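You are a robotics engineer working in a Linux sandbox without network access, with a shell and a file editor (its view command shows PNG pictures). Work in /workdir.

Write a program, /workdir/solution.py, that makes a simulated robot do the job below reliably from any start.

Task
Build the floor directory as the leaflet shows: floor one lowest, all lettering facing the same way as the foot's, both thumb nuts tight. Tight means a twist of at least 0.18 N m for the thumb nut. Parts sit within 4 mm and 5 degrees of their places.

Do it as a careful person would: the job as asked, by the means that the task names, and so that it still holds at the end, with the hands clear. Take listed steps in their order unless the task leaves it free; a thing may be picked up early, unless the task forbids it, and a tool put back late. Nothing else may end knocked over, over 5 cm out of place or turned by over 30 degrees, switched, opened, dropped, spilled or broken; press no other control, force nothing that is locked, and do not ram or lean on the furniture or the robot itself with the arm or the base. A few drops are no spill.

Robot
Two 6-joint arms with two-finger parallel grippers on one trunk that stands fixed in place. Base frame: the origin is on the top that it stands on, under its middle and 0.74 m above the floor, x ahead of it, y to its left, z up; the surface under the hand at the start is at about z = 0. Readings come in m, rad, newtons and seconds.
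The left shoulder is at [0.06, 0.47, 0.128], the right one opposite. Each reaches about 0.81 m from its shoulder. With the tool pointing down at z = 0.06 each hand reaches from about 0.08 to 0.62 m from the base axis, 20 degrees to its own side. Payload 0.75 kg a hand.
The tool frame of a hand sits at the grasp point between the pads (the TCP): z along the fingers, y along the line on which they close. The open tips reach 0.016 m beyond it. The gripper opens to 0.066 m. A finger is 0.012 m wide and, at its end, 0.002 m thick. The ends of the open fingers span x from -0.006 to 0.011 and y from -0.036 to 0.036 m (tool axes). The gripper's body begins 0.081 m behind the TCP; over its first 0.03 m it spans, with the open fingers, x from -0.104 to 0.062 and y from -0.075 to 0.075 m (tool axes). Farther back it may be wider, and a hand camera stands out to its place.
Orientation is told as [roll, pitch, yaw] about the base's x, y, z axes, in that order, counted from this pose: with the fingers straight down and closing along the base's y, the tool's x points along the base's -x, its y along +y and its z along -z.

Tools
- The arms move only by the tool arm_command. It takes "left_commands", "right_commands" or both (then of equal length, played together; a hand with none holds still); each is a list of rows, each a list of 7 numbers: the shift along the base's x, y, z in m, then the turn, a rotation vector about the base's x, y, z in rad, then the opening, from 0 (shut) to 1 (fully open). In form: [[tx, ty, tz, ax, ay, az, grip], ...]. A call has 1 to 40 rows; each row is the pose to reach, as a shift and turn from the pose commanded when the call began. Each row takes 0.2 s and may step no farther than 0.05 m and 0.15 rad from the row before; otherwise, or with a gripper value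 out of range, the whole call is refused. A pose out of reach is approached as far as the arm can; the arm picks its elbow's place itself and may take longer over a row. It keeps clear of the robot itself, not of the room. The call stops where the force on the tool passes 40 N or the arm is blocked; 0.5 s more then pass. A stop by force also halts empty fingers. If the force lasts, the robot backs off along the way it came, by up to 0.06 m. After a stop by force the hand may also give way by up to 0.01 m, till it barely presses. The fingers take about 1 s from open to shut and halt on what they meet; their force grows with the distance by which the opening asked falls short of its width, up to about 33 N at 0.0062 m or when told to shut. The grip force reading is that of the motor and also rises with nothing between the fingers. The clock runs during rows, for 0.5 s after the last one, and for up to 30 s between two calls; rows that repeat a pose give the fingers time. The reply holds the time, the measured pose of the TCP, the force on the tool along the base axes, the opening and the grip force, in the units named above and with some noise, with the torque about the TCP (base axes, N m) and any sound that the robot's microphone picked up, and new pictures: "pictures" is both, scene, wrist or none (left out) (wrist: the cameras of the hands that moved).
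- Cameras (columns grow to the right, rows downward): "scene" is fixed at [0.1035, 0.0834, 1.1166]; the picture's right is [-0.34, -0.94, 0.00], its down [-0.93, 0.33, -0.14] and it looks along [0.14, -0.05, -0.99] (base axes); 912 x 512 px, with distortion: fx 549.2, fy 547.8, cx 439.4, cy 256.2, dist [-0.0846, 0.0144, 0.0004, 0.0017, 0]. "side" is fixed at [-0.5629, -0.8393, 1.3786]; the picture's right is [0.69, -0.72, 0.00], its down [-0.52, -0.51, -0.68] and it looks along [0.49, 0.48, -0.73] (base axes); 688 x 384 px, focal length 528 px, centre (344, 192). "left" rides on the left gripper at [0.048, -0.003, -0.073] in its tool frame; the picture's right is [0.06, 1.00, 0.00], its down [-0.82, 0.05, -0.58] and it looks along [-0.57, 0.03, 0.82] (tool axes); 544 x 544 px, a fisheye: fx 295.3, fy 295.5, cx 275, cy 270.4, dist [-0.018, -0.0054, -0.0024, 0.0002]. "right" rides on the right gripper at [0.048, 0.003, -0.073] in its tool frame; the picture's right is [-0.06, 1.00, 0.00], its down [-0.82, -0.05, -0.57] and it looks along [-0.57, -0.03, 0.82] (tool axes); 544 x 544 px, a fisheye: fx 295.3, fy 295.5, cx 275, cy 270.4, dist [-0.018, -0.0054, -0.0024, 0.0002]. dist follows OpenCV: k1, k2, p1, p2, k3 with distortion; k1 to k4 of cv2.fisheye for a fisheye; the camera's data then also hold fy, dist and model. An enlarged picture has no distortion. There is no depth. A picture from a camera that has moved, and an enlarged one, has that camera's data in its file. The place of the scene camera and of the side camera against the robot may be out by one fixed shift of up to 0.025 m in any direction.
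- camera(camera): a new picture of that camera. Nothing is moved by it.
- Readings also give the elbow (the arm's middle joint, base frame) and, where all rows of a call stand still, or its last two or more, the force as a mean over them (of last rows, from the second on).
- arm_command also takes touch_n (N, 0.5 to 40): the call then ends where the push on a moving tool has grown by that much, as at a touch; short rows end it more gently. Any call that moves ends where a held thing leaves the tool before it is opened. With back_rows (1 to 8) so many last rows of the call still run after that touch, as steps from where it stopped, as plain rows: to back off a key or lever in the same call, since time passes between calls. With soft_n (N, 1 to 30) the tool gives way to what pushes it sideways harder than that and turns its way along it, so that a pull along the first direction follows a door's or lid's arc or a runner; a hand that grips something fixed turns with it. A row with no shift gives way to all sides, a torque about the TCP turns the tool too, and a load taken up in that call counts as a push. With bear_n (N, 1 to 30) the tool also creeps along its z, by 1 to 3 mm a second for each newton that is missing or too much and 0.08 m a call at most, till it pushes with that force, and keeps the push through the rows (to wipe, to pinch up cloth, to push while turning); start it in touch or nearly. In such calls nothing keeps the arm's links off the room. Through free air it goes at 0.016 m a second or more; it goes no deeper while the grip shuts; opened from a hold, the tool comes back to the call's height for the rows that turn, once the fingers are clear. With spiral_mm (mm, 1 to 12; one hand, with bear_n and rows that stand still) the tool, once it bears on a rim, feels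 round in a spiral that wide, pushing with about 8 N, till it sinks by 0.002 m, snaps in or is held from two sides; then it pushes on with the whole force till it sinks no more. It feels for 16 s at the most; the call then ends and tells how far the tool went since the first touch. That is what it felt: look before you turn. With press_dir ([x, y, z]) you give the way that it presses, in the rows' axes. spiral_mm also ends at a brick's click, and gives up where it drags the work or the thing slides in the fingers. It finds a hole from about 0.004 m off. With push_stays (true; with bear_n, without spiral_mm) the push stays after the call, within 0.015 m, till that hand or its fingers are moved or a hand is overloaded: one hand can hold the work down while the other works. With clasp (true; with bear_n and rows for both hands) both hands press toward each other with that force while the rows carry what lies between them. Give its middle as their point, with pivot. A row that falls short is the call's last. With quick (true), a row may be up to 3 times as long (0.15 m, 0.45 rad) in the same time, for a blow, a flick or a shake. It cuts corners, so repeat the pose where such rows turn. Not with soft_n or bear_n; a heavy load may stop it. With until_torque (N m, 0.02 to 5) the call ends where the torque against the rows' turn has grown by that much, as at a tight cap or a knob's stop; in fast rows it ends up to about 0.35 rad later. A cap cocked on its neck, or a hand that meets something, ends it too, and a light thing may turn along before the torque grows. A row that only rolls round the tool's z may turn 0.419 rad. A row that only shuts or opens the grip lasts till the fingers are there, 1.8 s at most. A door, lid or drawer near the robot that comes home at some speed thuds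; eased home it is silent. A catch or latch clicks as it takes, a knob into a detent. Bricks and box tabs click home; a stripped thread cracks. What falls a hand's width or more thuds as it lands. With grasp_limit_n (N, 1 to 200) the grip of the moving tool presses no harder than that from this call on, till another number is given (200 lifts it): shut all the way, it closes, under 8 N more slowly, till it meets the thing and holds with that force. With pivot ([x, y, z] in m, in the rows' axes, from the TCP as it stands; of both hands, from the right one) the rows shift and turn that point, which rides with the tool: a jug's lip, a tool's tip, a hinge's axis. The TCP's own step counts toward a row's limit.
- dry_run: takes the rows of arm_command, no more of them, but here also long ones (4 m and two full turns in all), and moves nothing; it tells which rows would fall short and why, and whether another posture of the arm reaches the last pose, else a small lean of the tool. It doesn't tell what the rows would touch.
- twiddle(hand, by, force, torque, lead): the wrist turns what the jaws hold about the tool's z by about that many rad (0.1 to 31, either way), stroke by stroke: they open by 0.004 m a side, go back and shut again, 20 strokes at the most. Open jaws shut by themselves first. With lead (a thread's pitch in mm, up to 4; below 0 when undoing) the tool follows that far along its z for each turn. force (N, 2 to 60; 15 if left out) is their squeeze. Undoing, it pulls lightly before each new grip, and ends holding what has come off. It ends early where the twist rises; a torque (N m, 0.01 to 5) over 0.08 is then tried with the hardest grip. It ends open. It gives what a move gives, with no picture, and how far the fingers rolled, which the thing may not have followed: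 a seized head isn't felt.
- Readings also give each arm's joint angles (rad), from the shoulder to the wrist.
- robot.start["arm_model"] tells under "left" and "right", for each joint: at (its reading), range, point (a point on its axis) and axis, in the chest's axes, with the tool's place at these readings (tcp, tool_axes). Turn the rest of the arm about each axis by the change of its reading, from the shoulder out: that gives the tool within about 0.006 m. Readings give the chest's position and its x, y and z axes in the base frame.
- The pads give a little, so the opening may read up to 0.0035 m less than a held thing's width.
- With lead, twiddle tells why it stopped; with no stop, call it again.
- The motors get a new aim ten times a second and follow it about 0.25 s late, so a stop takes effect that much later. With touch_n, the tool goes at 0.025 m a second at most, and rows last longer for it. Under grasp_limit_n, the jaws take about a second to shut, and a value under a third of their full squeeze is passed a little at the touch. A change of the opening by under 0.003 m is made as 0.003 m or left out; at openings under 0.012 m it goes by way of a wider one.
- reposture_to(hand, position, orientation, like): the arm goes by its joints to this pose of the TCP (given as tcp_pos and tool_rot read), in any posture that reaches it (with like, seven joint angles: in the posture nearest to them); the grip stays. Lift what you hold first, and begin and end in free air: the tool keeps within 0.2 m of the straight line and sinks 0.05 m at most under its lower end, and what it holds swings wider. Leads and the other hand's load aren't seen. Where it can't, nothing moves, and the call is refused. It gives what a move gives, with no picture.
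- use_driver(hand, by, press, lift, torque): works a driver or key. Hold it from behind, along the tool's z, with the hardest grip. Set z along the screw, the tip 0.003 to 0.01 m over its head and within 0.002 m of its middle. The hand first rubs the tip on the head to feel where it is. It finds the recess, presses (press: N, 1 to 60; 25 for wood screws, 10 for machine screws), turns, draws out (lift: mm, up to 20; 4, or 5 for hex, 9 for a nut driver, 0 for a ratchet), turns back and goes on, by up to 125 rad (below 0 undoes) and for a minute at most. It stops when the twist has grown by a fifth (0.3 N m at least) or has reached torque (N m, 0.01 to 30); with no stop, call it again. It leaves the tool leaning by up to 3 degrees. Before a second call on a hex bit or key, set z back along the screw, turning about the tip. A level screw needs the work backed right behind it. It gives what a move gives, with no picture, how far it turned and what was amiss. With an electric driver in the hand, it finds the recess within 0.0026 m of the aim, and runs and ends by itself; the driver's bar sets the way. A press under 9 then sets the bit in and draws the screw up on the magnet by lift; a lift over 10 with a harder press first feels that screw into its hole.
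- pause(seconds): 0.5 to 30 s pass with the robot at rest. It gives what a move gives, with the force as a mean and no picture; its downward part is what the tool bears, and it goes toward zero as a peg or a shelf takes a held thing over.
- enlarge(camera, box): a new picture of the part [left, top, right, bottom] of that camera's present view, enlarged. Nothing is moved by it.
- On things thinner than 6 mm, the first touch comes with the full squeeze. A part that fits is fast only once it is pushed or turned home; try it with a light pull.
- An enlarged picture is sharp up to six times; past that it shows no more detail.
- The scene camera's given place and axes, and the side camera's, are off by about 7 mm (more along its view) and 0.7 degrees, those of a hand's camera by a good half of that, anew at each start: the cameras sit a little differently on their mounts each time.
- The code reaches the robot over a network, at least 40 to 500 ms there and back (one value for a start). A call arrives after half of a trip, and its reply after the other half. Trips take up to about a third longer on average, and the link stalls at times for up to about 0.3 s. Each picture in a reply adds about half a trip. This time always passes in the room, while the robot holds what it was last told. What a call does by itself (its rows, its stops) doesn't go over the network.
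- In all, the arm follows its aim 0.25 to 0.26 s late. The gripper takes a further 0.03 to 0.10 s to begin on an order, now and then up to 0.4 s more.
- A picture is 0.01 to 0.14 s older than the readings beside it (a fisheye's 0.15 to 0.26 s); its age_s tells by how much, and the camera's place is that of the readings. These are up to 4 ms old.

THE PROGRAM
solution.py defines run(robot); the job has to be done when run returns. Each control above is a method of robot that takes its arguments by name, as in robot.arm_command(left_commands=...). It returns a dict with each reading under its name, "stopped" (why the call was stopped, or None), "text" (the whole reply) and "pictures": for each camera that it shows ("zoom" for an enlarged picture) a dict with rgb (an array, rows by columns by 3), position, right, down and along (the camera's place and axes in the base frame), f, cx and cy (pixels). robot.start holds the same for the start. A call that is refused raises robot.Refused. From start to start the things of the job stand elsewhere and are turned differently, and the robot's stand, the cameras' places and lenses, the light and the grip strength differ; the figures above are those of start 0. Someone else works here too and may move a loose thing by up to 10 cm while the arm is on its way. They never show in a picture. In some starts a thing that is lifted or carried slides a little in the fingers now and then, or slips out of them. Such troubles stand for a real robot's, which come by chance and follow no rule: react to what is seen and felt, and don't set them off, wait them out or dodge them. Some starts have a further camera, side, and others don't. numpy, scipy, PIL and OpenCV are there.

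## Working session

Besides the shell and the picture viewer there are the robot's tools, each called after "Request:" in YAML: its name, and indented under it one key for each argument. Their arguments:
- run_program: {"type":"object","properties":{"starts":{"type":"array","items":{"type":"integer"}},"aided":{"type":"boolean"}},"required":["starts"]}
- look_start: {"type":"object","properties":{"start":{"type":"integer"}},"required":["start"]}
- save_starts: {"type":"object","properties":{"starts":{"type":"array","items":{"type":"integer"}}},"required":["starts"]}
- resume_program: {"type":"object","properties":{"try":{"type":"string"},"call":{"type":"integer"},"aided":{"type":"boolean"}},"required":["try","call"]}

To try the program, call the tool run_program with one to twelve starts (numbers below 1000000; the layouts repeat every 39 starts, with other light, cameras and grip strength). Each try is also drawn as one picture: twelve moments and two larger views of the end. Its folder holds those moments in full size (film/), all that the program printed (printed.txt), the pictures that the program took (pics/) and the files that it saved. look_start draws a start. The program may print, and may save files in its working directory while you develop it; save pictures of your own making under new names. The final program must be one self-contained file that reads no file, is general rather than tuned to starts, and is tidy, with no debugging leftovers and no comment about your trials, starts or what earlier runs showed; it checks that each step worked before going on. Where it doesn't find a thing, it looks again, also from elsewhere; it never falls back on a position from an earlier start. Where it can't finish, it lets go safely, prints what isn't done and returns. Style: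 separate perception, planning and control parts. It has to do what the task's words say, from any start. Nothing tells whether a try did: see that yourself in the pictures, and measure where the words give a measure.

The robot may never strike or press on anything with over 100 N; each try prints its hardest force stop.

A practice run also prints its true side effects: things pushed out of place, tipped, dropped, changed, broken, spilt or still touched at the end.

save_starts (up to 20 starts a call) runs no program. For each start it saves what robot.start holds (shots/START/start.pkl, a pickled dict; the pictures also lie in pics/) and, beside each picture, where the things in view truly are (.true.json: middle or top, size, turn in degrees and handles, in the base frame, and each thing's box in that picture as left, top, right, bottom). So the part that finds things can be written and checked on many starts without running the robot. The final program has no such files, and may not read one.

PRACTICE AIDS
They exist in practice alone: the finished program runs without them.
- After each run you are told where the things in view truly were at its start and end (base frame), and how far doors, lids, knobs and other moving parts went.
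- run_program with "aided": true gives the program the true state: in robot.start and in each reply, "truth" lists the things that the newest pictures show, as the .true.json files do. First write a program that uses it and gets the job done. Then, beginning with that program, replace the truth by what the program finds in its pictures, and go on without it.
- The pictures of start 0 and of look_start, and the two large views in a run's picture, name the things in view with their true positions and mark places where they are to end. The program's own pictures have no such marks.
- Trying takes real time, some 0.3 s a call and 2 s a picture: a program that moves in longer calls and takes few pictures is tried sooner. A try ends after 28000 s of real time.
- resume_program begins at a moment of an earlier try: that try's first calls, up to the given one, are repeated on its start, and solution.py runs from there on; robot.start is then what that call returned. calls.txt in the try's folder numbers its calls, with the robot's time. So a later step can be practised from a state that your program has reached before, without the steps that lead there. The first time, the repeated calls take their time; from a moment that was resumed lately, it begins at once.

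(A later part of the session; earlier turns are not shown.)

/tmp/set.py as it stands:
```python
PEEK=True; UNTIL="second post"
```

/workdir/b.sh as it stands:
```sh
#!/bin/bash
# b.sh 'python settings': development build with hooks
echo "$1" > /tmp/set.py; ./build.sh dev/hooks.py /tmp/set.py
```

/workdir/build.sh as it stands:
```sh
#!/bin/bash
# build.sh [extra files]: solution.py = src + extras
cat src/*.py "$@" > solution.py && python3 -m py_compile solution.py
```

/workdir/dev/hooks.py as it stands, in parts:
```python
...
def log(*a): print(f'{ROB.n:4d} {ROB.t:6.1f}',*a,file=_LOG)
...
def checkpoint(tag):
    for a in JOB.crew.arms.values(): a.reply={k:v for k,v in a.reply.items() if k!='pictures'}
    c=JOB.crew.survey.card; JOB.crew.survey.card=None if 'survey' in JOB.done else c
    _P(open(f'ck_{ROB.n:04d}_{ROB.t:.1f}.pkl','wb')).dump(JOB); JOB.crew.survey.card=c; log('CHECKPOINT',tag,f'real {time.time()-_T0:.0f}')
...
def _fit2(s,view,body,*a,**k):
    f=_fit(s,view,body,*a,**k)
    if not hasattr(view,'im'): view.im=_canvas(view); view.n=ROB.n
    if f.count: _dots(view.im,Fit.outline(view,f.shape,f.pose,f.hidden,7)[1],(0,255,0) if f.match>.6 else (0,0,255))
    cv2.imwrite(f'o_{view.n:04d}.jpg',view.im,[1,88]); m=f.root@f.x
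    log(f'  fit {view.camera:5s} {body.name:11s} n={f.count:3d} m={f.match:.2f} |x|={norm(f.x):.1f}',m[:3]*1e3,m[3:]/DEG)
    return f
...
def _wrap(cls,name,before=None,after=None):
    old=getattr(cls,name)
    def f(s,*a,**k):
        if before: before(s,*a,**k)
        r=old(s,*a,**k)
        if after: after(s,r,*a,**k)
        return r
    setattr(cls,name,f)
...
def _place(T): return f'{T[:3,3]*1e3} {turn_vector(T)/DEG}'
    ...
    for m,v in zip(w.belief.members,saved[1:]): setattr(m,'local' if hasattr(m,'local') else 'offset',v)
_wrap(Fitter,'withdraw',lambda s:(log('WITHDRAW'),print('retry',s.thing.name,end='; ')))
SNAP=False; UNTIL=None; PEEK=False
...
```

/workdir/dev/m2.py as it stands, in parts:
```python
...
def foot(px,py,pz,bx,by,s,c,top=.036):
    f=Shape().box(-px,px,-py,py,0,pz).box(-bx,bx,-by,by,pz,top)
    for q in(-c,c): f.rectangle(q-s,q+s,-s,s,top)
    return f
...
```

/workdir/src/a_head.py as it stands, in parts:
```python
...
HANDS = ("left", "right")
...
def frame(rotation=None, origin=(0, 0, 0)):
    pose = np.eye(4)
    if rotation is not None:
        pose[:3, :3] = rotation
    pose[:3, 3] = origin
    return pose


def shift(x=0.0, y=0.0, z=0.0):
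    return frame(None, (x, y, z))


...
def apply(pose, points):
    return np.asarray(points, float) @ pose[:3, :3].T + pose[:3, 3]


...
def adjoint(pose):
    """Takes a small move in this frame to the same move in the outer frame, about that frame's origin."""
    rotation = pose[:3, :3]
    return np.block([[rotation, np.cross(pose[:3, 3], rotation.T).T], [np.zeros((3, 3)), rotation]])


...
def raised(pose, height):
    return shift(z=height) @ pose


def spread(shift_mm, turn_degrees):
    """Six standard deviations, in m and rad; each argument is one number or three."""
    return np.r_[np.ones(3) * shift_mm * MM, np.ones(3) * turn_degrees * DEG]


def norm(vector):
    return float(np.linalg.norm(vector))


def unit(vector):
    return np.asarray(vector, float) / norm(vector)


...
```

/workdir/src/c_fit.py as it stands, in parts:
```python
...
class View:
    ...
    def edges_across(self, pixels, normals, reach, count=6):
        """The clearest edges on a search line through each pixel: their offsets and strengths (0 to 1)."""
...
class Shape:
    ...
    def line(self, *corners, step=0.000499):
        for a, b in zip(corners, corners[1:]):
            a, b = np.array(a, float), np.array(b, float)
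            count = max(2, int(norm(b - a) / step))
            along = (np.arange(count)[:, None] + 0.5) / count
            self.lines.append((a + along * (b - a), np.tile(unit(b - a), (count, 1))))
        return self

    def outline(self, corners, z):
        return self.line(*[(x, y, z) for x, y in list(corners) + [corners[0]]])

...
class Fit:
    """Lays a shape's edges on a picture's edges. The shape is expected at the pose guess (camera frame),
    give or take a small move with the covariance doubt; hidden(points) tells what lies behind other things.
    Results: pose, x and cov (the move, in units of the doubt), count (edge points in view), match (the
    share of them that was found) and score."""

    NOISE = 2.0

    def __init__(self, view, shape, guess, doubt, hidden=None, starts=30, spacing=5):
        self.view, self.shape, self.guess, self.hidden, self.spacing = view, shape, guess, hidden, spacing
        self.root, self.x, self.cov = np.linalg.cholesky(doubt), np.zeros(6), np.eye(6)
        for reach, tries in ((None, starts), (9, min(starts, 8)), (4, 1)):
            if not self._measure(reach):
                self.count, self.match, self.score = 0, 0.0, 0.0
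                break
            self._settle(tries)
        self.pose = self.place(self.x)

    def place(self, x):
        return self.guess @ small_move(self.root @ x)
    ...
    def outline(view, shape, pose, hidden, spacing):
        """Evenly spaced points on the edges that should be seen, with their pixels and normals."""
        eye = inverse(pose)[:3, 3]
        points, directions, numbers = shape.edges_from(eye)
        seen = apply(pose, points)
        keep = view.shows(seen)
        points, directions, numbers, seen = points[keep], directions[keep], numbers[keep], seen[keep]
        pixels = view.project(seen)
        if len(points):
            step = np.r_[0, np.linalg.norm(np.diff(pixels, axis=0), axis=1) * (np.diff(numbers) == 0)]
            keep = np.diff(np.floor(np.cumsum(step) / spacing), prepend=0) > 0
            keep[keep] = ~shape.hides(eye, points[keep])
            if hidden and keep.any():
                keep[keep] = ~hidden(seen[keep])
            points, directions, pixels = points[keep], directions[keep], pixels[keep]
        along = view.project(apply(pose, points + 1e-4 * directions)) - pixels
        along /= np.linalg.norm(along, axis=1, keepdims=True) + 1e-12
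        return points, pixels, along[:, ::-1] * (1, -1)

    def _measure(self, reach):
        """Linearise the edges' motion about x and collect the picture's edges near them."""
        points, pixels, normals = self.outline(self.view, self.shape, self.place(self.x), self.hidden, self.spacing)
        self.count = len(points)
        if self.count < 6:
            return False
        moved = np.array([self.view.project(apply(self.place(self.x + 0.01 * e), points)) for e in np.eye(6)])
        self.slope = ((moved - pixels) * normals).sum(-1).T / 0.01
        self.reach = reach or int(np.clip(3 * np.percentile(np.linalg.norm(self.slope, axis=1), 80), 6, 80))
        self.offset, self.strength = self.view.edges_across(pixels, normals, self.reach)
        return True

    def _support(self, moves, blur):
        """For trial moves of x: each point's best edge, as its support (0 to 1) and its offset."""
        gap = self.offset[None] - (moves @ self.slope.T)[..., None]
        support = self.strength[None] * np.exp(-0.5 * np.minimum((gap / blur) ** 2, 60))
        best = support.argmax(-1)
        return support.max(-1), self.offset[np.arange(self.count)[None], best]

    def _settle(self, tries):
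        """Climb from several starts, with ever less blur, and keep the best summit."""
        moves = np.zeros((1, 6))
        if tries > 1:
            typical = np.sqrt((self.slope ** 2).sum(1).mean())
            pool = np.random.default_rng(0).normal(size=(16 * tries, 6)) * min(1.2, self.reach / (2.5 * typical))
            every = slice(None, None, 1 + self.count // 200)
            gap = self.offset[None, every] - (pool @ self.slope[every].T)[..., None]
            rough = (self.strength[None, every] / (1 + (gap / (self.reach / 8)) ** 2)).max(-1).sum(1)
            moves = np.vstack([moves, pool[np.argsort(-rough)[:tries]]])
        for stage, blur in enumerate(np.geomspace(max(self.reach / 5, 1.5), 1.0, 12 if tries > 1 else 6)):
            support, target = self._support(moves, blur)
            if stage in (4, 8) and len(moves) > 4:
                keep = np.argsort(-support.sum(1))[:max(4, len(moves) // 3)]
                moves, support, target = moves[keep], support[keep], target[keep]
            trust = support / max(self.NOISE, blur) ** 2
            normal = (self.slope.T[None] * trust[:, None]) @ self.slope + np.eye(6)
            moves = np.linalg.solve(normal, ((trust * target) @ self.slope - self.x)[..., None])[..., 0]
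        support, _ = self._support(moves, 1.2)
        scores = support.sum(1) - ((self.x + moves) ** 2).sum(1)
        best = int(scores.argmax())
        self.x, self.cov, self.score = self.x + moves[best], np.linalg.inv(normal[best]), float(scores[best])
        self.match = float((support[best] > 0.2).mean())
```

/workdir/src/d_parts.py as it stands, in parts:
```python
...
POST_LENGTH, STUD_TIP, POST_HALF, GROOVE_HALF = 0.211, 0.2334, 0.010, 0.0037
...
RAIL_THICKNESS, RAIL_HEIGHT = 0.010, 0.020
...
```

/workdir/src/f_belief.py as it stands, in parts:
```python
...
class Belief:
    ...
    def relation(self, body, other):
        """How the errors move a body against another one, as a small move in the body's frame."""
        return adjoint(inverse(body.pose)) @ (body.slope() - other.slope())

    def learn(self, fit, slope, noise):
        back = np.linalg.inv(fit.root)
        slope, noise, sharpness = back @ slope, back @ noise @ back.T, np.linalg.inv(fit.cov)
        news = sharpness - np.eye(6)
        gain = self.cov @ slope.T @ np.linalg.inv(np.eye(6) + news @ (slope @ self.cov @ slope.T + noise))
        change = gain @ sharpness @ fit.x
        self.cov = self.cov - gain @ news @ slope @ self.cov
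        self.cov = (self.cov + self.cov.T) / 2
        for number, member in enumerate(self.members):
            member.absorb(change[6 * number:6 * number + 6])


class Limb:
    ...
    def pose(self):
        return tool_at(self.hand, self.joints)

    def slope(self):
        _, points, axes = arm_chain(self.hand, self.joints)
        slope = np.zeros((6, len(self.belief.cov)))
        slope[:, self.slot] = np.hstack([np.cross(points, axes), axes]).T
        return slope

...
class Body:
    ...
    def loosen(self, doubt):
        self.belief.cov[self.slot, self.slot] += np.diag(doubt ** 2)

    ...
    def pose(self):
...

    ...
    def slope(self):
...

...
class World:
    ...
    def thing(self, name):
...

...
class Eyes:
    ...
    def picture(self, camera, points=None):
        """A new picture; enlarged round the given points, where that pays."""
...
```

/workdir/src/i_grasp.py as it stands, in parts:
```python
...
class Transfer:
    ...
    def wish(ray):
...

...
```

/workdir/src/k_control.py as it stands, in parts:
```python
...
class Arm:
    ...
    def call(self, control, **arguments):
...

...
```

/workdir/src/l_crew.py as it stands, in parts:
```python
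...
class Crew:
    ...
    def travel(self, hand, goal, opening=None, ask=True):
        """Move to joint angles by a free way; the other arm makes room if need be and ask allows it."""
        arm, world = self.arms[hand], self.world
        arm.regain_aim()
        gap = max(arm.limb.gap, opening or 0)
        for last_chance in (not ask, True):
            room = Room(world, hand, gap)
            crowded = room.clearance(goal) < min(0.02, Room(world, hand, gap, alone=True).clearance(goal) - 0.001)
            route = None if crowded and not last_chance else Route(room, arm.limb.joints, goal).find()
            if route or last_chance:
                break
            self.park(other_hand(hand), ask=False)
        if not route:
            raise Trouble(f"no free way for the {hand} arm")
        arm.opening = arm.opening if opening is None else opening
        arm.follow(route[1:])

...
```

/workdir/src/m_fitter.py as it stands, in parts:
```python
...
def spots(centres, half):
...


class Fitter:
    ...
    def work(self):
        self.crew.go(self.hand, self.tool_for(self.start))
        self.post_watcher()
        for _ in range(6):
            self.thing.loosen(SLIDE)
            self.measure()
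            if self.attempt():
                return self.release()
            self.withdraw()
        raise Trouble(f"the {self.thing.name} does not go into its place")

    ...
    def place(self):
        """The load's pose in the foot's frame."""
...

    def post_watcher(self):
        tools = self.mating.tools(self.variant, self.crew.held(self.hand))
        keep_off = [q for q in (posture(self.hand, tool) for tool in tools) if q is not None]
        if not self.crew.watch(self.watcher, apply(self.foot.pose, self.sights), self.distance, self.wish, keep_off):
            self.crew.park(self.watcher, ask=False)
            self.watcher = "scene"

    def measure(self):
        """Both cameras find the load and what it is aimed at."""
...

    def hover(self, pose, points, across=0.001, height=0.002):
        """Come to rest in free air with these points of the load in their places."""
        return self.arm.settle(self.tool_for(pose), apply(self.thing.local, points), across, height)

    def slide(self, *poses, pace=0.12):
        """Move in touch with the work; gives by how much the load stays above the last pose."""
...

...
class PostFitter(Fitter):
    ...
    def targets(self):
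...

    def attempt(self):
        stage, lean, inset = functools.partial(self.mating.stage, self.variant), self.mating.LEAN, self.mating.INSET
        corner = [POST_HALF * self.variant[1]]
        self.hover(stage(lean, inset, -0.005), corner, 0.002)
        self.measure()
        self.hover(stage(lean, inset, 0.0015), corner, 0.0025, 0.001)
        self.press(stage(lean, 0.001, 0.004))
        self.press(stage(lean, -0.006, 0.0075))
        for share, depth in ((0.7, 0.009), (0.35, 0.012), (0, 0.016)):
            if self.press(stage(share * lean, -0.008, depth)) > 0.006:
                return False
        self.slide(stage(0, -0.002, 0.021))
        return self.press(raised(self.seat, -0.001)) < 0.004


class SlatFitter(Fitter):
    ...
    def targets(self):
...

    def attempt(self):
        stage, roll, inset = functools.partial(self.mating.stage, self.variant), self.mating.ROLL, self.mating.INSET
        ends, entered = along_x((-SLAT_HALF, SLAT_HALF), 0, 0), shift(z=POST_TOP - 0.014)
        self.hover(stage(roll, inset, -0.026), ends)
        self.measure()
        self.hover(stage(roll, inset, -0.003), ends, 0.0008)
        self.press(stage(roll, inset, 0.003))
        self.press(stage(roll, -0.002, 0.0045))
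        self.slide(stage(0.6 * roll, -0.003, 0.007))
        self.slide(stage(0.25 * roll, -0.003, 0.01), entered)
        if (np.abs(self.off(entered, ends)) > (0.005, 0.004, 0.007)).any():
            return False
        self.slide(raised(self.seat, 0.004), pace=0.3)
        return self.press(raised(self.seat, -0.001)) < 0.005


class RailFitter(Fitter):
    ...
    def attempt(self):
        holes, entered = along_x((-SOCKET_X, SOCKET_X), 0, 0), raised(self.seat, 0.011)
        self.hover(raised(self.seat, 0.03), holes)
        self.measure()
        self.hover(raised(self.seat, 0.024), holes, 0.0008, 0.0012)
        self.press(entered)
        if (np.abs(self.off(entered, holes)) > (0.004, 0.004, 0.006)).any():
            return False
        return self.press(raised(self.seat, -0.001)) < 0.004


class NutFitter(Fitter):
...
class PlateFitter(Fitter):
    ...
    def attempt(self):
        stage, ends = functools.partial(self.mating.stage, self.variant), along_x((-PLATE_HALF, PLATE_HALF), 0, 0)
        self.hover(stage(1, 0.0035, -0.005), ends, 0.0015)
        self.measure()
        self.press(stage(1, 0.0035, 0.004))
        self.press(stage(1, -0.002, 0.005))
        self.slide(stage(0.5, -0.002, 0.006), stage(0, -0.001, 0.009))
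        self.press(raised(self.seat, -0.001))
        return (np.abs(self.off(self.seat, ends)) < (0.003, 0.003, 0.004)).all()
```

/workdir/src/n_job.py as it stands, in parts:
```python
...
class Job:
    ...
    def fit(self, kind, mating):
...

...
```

View /workdir/v/a.png

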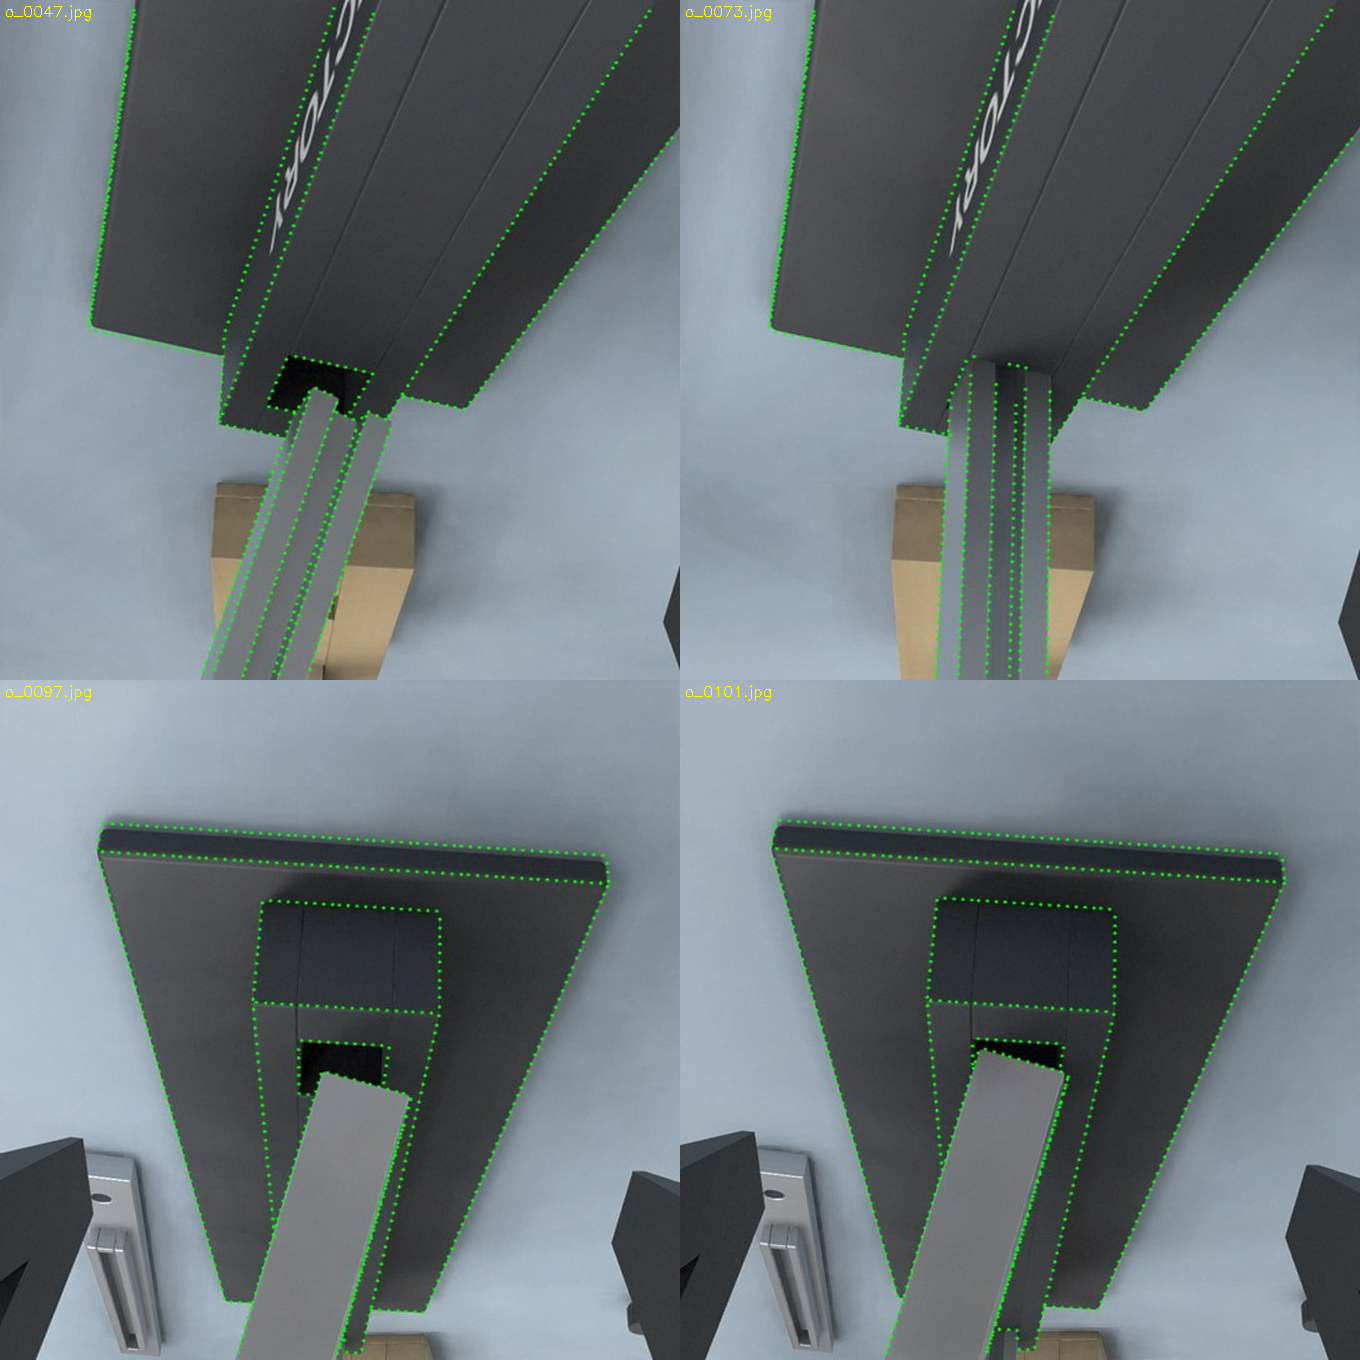

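```bash
cd /workdir && python3 - <<'E'
def sub(f,a,b,n=1):
    s=open(f).read(); assert s.count(a)>=1,(f,a); open(f,'w').write(s.replace(a,b) if n==0 else s.replace(a,b,n))
f='src/c_fit.py'
sub(f,'''        """Evenly spaced points on the edges that should be seen, with their pixels and normals."""''','''        """Evenly spaced points on the edges that should be seen, with their pixels, normals and line numbers."""''')
sub(f,"points, directions, pixels = points[keep], directions[keep], pixels[keep]","points, directions, pixels, numbers = points[keep], directions[keep], pixels[keep], numbers[keep]")
sub(f,"return points, pixels, along[:, ::-1] * (1, -1)","return points, pixels, along[:, ::-1] * (1, -1), numbers")
sub(f,'''        points, pixels, normals = self.outline(self.view, self.shape, self.place(self.x), self.hidden, self.spacing)
''','''        pose = self.place(self.x)
        points, pixels, normals, self.numbers = self.outline(self.view, self.shape, pose, self.hidden, self.spacing)
''')
sub(f,'''        self.offset, self.strength = self.view.edges_across(pixels, normals, self.reach)
''','''        self.offset, self.strength = self.view.edges_across(pixels, normals, self.reach)
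        self.bevel = np.hypot(0.25, self.BEVEL * self.view.focal[0] / np.linalg.norm(apply(pose, points), axis=1).mean())
''')
sub(f,"    NOISE = 2.0\n","    NOISE, BEVEL = 2.0, 0.0002\n")
sub(f,'''        support, _ = self._support(moves, 1.2)
        scores = support.sum(1) - ((self.x + moves) ** 2).sum(1)
        best = int(scores.argmax())
        self.x, self.cov, self.score = self.x + moves[best], np.linalg.inv(normal[best]), float(scores[best])
        self.match = float((support[best] > 0.2).mean())
''','''        support, target = self._support(moves, 1.2)
        scores = support.sum(1) - ((self.x + moves) ** 2).sum(1)
        best = int(scores.argmax())
        self.score, self.match = float(scores[best]), float((support[best] > 0.2).mean())
        self.x = self.x + (moves[best] if tries > 1 else self._weigh(support[best] / self.NOISE ** 2, target[best]))

    def _weigh(self, trust, target):
        """The last move. An edge is rounded, so a whole line may show a little to one side, however long it is."""
        lines = (self.numbers == np.unique(self.numbers)[:, None]) * trust
        shared = (lines @ self.slope).T / (lines.sum(1) + self.bevel ** -2)
        self.cov = np.linalg.inv((self.slope.T * trust) @ self.slope - shared @ lines @ self.slope + np.eye(6))
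        return self.cov @ ((trust * target) @ self.slope - shared @ lines @ target - self.x)
''')
f='src/f_belief.py'
sub(f,'''    def learn(self, fit, slope, noise):''','''    def worst(self, body, other, points):
        """The largest doubt about points of a body against another one, as a vector in the base frame."""
        slopes = [adjoint(shift(*-np.asarray(point)))[:3] @ self.relation(body, other) for point in points]
        values, vectors = max((np.linalg.eigh(slope @ self.cov @ slope.T) for slope in slopes), key=lambda e: e[0][-1])
        return body.pose[:3, :3] @ vectors[:, -1] * np.sqrt(values[-1])

    def learn(self, fit, slope, noise):''')
f='src/m_fitter.py'
sub(f,'''    def post_watcher(self):
''','''    def post_watcher(self, wish):
''')
sub(f,"self.distance, self.wish, keep_off):","self.distance, wish, keep_off):")
sub(f,"        self.post_watcher()\n","        self.post_watcher(self.wish)\n")
sub(f,'''    def hover(self, pose''','''    def pin_down(self, points, limit):
        """Measure, and once more from the side if that leaves points of the load in doubt along one line."""
        self.measure()
        doubt = max((self.world.belief.worst(self.thing, target, points) for target in self.targets()), key=norm)
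        if norm(doubt) > limit and self.watcher in HANDS:
            self.post_watcher(lambda ray: 0.3 * self.wish(ray) + 10 * (ray @ unit(doubt)) ** 2)
            self.measure()

    def hover(self, pose''')
sub(f,'''corner, 0.002)
        self.measure()''','''corner, 0.002)
        self.pin_down(corner, 0.0012)''')
sub(f,'''-0.026), ends)
        self.measure()''','''-0.026), ends)
        self.pin_down(ends, 0.0013)''')
sub(f,'''0.03), holes)
        self.measure()''','''0.03), holes)
        self.pin_down(holes, 0.001)''')
sub(f,'''mouth)
        self.measure()''','''mouth)
        self.pin_down(mouth, 0.0006)''')
sub(f,'''ends, 0.0015)
        self.measure()''','''ends, 0.0015)
        self.pin_down(ends, 0.0013)''')
sub('src/l_crew.py',"< min(0.02, Room","< min(0.04, Room")
sub('dev/hooks.py',"_wrap(Fitter,'withdraw'","_wrap(Belief,'worst',None,lambda s,r,b,o,p:log('  worst',o.name,r*1e3))\n_wrap(Fitter,'withdraw'")
sub('dev/hooks.py',"Fit.outline(view,f.shape,f.pose,f.hidden,7)[1]","Fit.outline(view,f.shape,f.pose,f.hidden,7)[1]")
E
grep -n "starts=" src/*.py; ./b.sh 'UNTIL="rail"'
```

```text
src/c_fit.py:167:    def __init__(self, view, shape, guess, doubt, hidden=None, starts=30, spacing=5):
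src/g_survey.py:89:            fit = Fit(view, shape, inverse(camera) @ pose, doubt, hidden, starts=12, spacing=3)
```

Request:
resume_program:
  try: "runs/012_start2"
  call: 181

```text
start 2: the program ran to its end; ended at 725 s after 237 calls; force stops 0; side effects: none; picture: runs/014_start2/film.png
truly, at the start (base frame, m): grooved post middle [0.243, -0.298, 0.123], turned 142.0 degrees; grooved post middle [0.2, -0.353, 0.123], turned -128.0 degrees; top rail middle [0.43, -0.309, 0.01], turned 82.0 degrees; floor slat middle [0.28, 0.247, 0.019], turned -88.0 degrees; floor slat middle [0.19, 0.244, 0.019], turned -88.0 degrees; floor slat middle [0.34, 0.249, 0.019], turned -88.0 degrees; floor slat middle [0.22, 0.245, 0.019], turned -88.0 degrees; floor slat middle [0.16, 0.243, 0.019], turned -88.0 degrees; floor slat middle [0.31, 0.248, 0.019], turned -88.0 degrees; floor slat middle [0.25, 0.246, 0.019], turned -88.0 degrees; welcome plate middle [0.37, 0.25, 0.029], turned -88.0 degrees; thumb nut middle [0.174, -0.094, 0.009], turned 55.0 degrees; thumb nut middle [0.16, -0.034, 0.009], turned -13.0 degrees; sign foot middle [0.33, -0.07, 0.018], turned -90.0 degrees; slat holder middle [0.265, 0.246, 0.007], turned -88.0 degrees; post holder middle [0.221, -0.326, 0.015], turned -128.0 degrees
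truly, at the end (base frame, m): grooved post middle [0.33, -0.178, 0.125], turned 90.0 degrees; grooved post middle [0.33, 0.038, 0.125], turned -90.0 degrees; top rail middle [0.331, -0.07, 0.23], turned -90.0 degrees; floor slat middle [0.33, -0.069, 0.049], turned -90.0 degrees; floor slat middle [0.33, -0.07, 0.075], turned -90.0 degrees; floor slat middle [0.33, -0.07, 0.101], turned -90.0 degrees; floor slat middle [0.33, -0.071, 0.127], turned -90.0 degrees; floor slat middle [0.33, -0.071, 0.153], turned -90.0 degrees; floor slat middle [0.331, -0.069, 0.179], turned -90.0 degrees; floor slat middle [0.33, -0.069, 0.205], turned -90.0 degrees; welcome plate middle [0.367, 0.251, 0.029], turned -88.0 degrees; thumb nut middle [0.174, -0.094, 0.009], turned 55.0 degrees; thumb nut middle [0.16, -0.034, 0.009], turned -13.0 degrees; sign foot middle [0.33, -0.07, 0.018], turned -90.0 degrees; slat holder middle [0.262, 0.247, 0.007], turned -88.0 degrees; leaflet middle [0.641, -0.14, 0.133], turned -95.0 degrees
yellow 226 388; green 272 475; blue 315 559; purple 348 616; grey 384 670; rail 418 725;
```

```bash
cd /workdir; grep -v " fit \|travel\|CHECK" runs/014_start2/log.txt | cut -c1-150 | sed 's/  */ /g' | sed 's/sd \[.*//' | awk 'NR<32 || NR>105'
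```

```text
 181 311.6 RESUMED /workdir/runs/012_start2/ck_0181_311.4.pkl 311.6
 181 311.6 STEP yellow
 181 311.6 CLOSE_ON left yellow pad[-86. 0. 14.] z[0.67, 0.0, -0.74] x[0.7, -0.0, 0.7]
 188 326.5 held pad[-86.2 0. 13.3] z[0.67, 0.0, -0.74] x[0.7, 0.0, 0.7] gap 5.1
 191 331.9 CLOSE_ON right yellow pad[-8.6 0. 14. ] z[-0.34, 0.0, -0.94] x[0.9, 0.0, -0.3]
 198 340.4 held pad[-9.1 0. 12.1] z[-0.34, 0.0, -0.94] x[0.9, 0.0, -0.3] gap 5.1
 200 342.9 BROUGHT ('right', -1)
 204 350.9 measured [ 1. 0.9 261.2] [33.3 -0. 0. ] 
 206 354.5 hover True [-0. 0.6 0.7 -0. 0.3 -0.3] F [-0.5 -1. 2.4]
 208 354.5 measured [ -0. 2.7 247.1] [33.1 0.2 -0.3] 
 208 354.5 worst second post [ 1.1 -0.1 -0.2]
 208 354.5 worst first post [-1.6 1. -0.7]
 211 360.1 measured [ 0.2 3.3 245.6] [33.2 0.1 -0.1] 
 214 365.4 hover True [-0.1 -0. -1.2 -0.1 -0.3 -0.9] F [2.7 5.2 4.2]
 215 366.9 slide [-0. -0.4 -0.1] [-0.1 -0.1 -0. ] F [2.8 5.8 4.8]
 216 368.3 slide [-0.2 2.1 -0.1] [ 0. -0.3 -0. ] F [ 6.3 11.1 2.1]
 217 372.3 slide [-1.5 0.3 1.7] [0.4 0.3 0.2] F [-7.7 -9.6 -6.8]
 218 378.0 slide [-0.3 0.2 1.3] [0.4 0.3 0. ] F [-8.8 -9.9 -6. ]
 220 378.0 measured [ -1.7 -0.1 207.3] [ 0.5 -0.8 0.2] 
 221 381.9 slide [-0.5 -0.7 0.5] [ 0.1 -0.3 0. ] F [0.8 1.8 4. ]
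 222 383.3 slide [-0.6 -0.3 1.6] [0. 0. 0.2] F [1.9 2.2 6.9]
 223 384.6 slide [-0.8 -0.2 1.8] [0. 0.2 0.3] F [3.1 3.8 7.6]
 226 388.4 STEP green
 226 388.4 CLOSE_ON left green pad[86. 0. 14.] z[-0.67, 0.0, -0.74] x[-0.7, 0.0, 0.7]
 233 400.4 held pad[85.5 0. 13.2] z[-0.67, 0.0, -0.75] x[-0.7, 0.0, 0.7] gap 5.1
 237 410.9 CLOSE_ON right green pad[-17.2 0. 14. ] z[-0.21, 0.0, -0.98] x[1.0, 0.0, -0.2]
 245 424.3 held pad[-18.2 0. 14.1] z[-0.21, 0.0, -0.98] x[1.0, 0.0, -0.2] gap 5.1
 247 426.8 BROUGHT ('right', -1)
 252 439.8 measured [ -4.5 1.9 261.8] [33.4 -0.4 -0.4] 
 254 443.4 hover True [ 0.5 -0.2 0.1 0.5 -0.6 -0.1] F [ 1.9 5. -1.8]
 256 443.4 measured [ 0.3 1.7 247.2] [33.1 0. -0.1] 
 405 707.2 worst second post [ 1. -0.1 -0.2]
 405 707.2 worst first post [-1.3 0.2 0.2]
 408 712.2 measured [ -0.3 0.1 249.1] [ -0.3 -0.4 179.8] 
 411 717.3 hover True [ 0.2 0. -0.3 0.2 0.1 1. ] F [ 5.8 6.3 -0.5]
 412 718.9 slide [0.2 1.1 0.1] [ 0. -0. 0.] F [10.7 12.4 5.3]
 414 718.9 measured [ 0.2 0.3 230.9] [ 0.1 0.4 180. ] 
 415 721.4 slide [0.6 1. 0.8] [0.2 0. 0.1] F [9.5 9. 1.6]
 418 724.9 END real 756
```

View /workdir/runs/014_start2/film.png

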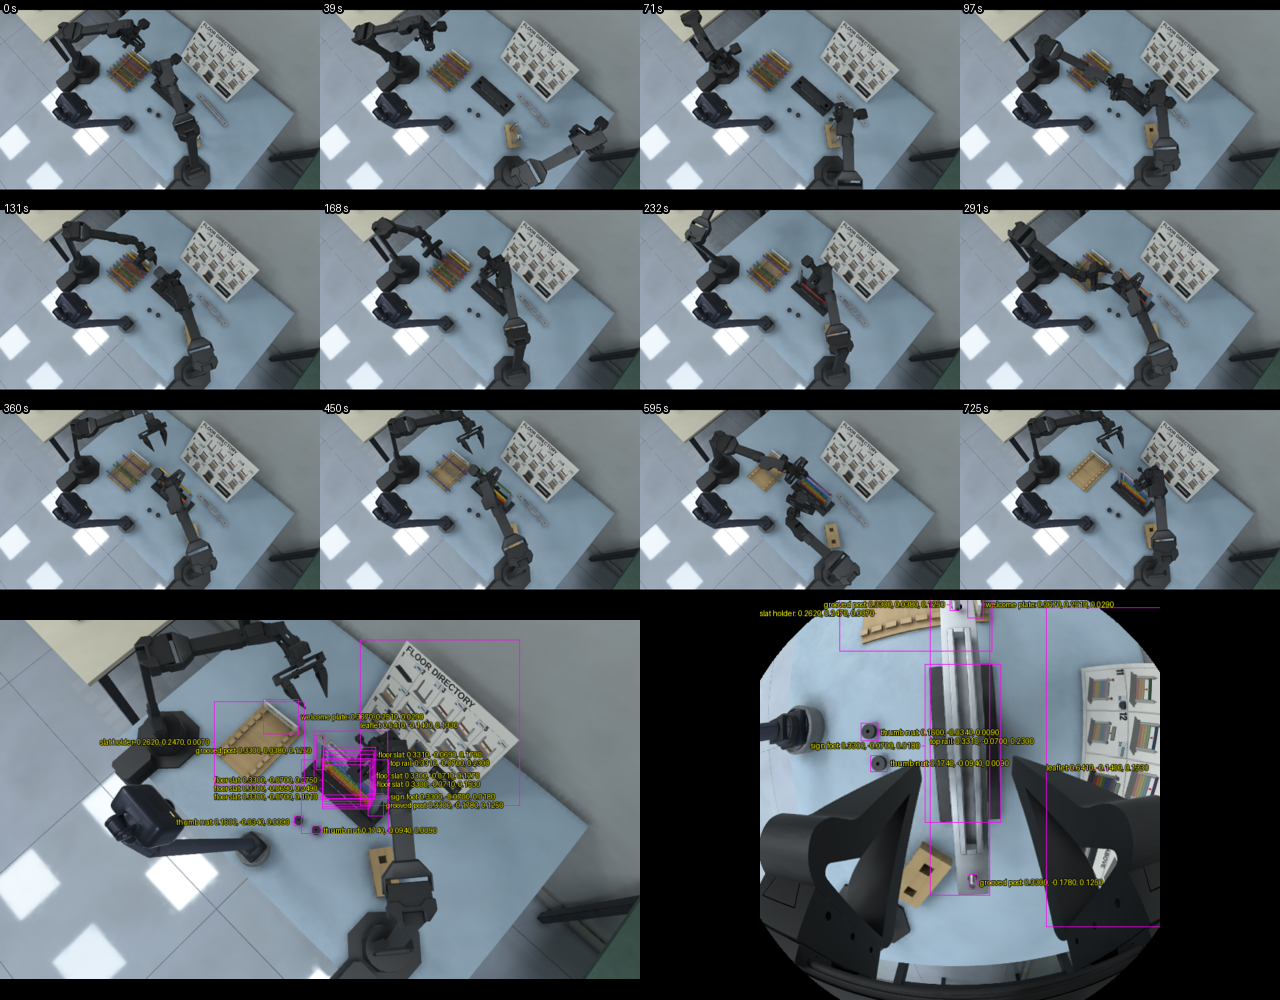

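```bash
cd /workdir && cat > exp/n1.py <<'E'
UNTIL="first nut"
def _att(self):
    tip, mouth = STUD_TIP - POST_LENGTH - RAIL_THICKNESS, [np.zeros(3)]
    self.hover(raised(self.seat, tip + 0.006), mouth)
    self.pin_down(mouth, 0.0006)
    self.hover(raised(self.seat, tip + 0.002), mouth, 0.0006, 0.0015)
    checkpoint('hovering')
    self.slide(raised(self.seat, tip - 0.004))
    def snap():
        self.thing.loosen(spread(1.5,1)); v=self.crew.eyes.picture(self.watcher,apply(self.foot.pose,spots(self.sights,.012)))
        for t in self.targets()+[self.thing]: self.crew.eyes.fit(v,t)
        log('joints',self.arm.limb.read,'place',_place(self.place()),'gap',self.arm.limb.gap*1e3)
    snap()
    for by in (6.3,31,31,31):
        r=self.arm.call('twiddle',hand=self.hand,by=by,force=15,torque=0.25,lead=1.0); print(r['text'],{k:v for k,v in r.items() if not k.startswith(('left','right','text','pict','chest'))}); snap()
    return True
NutFitter.attempt=_att
E
./b.sh "$(cat exp/n1.py)"
```

```text
(no output)
```

Request:
resume_program:
  try: "runs/014_start2"
  call: 418

```text
start 2: the program ran to its end; ended at 810 s after 35 calls; force stops 0; side effects: none; picture: runs/015_start2/film.png
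truly, at the start (base frame, m): grooved post middle [0.243, -0.298, 0.123], turned 142.0 degrees; grooved post middle [0.2, -0.353, 0.123], turned -128.0 degrees; top rail middle [0.43, -0.309, 0.01], turned 82.0 degrees; floor slat middle [0.28, 0.247, 0.019], turned -88.0 degrees; floor slat middle [0.19, 0.244, 0.019], turned -88.0 degrees; floor slat middle [0.34, 0.249, 0.019], turned -88.0 degrees; floor slat middle [0.22, 0.245, 0.019], turned -88.0 degrees; floor slat middle [0.16, 0.243, 0.019], turned -88.0 degrees; floor slat middle [0.31, 0.248, 0.019], turned -88.0 degrees; floor slat middle [0.25, 0.246, 0.019], turned -88.0 degrees; welcome plate middle [0.37, 0.25, 0.029], turned -88.0 degrees; thumb nut middle [0.174, -0.094, 0.009], turned 55.0 degrees; thumb nut middle [0.16, -0.034, 0.009], turned -13.0 degrees; sign foot middle [0.33, -0.07, 0.018], turned -90.0 degrees; slat holder middle [0.265, 0.246, 0.007], turned -88.0 degrees; post holder middle [0.221, -0.326, 0.015], turned -128.0 degrees
truly, at the end (base frame, m): grooved post middle [0.33, -0.179, 0.125], turned 89.0 degrees; grooved post middle [0.33, 0.038, 0.125], turned -90.0 degrees; top rail middle [0.331, -0.071, 0.23], turned -90.0 degrees; floor slat middle [0.33, -0.069, 0.049], turned -90.0 degrees; floor slat middle [0.33, -0.07, 0.075], turned -90.0 degrees; floor slat middle [0.33, -0.07, 0.101], turned -90.0 degrees; floor slat middle [0.33, -0.071, 0.127], turned -90.0 degrees; floor slat middle [0.33, -0.071, 0.153], turned -90.0 degrees; floor slat middle [0.33, -0.069, 0.179], turned -90.0 degrees; floor slat middle [0.33, -0.069, 0.205], turned -90.0 degrees; welcome plate middle [0.367, 0.251, 0.029], turned -88.0 degrees; thumb nut middle [0.174, -0.094,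 0.009], turned 55.0 degrees; thumb nut middle [0.33, -0.18, 0.244], turned 157.0 degrees; sign foot middle [0.33, -0.07, 0.018], turned -90.0 degrees; post holder middle [0.221, -0.326, 0.015], turned -128.0 degrees; leaflet middle [0.641, -0.14, 0.133], turned -95.0 degrees
t_force: [0.5, 0.0, -0.5]
right_mean force: [0.44, 0.33, -0.31]
right_wrist_torque: [0.0, 0.14, 0.02]
right_finger_gap: 0.0
right_grip_force: 4.5
right_joint angles: [0.815, 0.173, 0.0, 1.087, -0.007, 1.897, 2.634]
right_elbow: [0.1359, -0.39, 0.4131]
chest position: [-0.0001, 0.0, 0.128]
chest axes: [[1.0, 0.0, 0.0], [0.0, 1.0, 0.0], [0.0, 0.0, 1.0]]
fingers rolled: 0.0
strokes: 0
stopped: the jaws are shut, and hold nothing {'stopped': 'the jaws are shut, and hold nothing', 'time_s': 801.1, 'fingers rolled': 0.0, 'strokes': 0}
time_s: 803.6
left_tcp_pos: [0.2554, -0.0925, 0.2825]
left_tool_rot: [-0.082, -1.157, -0.723]
left_ft_force: [-0.4, -1.3, 1.2]
left_mean force: [0.74, -1.75, 1.04]
left_wrist_torque: [-0.02, 0.04, -0.05]
left_finger_gap: 0.0655
left_grip_force: 0.1
left_joint angles: [1.412, 0.272, 0.0, 1.428, -1.044, 0.642, 1.244]
left_elbow: [0.0821, 0.334, 0.401]
right_tcp_pos: [0.3304, -0.1853, 0.3057]
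right_tool_rot: [0.0, -0.018, -1.822]
right_ft_force: [0.8, 0.3, 0.0]
right_mean force: [0.62, 0.31, -0.28]
right_wrist_torque: [-0.02, 0.07, 0.02]
right_finger_gap: 0.0
right_grip_force: 3.4
right_joint angles: [0.815, 0.173, 0.0, 1.086, -0.007, 1.897, 2.634]
right_elbow: [0.1359, -0.39, 0.4131]
chest position: [-0.0001, 0.0, 0.128]
chest axes: [[1.0, 0.0, 0.0], [0.0, 1.0, 0.0], [0.0, 0.0, 1.0]]
fingers rolled: 0.0
strokes: 0
stopped: the jaws are shut, and hold nothing {'stopped': 'the jaws are shut, and hold nothing', 'time_s': 803.6, 'fingers rolled': 0.0, 'strokes': 0}
time_s: 806.1
left_tcp_pos: [0.2553, -0.0925, 0.2824]
left_tool_rot: [-0.08, -1.157, -0.722]
left_ft_force: [-0.4, -1.4, 0.9]
left_mean force: [0.69, -1.12, 0.7]
left_wrist_torque: [-0.03, 0.06, -0.01]
left_finger_gap: 0.0655
left_grip_force: 0.2
left_joint angles: [1.412, 0.272, 0.0, 1.428, -1.044, 0.642, 1.244]
left_elbow: [0.0821, 0.334, 0.401]
right_tcp_pos: [0.3304, -0.1852, 0.3057]
right_tool_rot: [0.0, -0.018, -1.822]
right_ft_force: [3.1, 2.0, 3.0]
right_mean force: [2.48, 2.46, 2.73]
right_wrist_torque: [-0.14, 0.18, -0.01]
right_finger_gap: 0.0
right_grip_force: 4.4
right_joint angles: [0.815, 0.173, 0.0, 1.087, -0.009, 1.897, 2.634]
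right_elbow: [0.1351, -0.39, 0.4129]
chest position: [-0.0001, 0.0, 0.128]
chest axes: [[1.0, 0.0, 0.0], [0.0, 1.0, 0.0], [0.0, 0.0, 1.0]]
fingers rolled: 0.0
strokes: 0
stopped: the jaws are shut, and hold nothing {'stopped': 'the jaws are shut, and hold nothing', 'time_s': 806.1, 'fingers rolled': 0.0, 'strokes': 0}
first nut 453 810;
```

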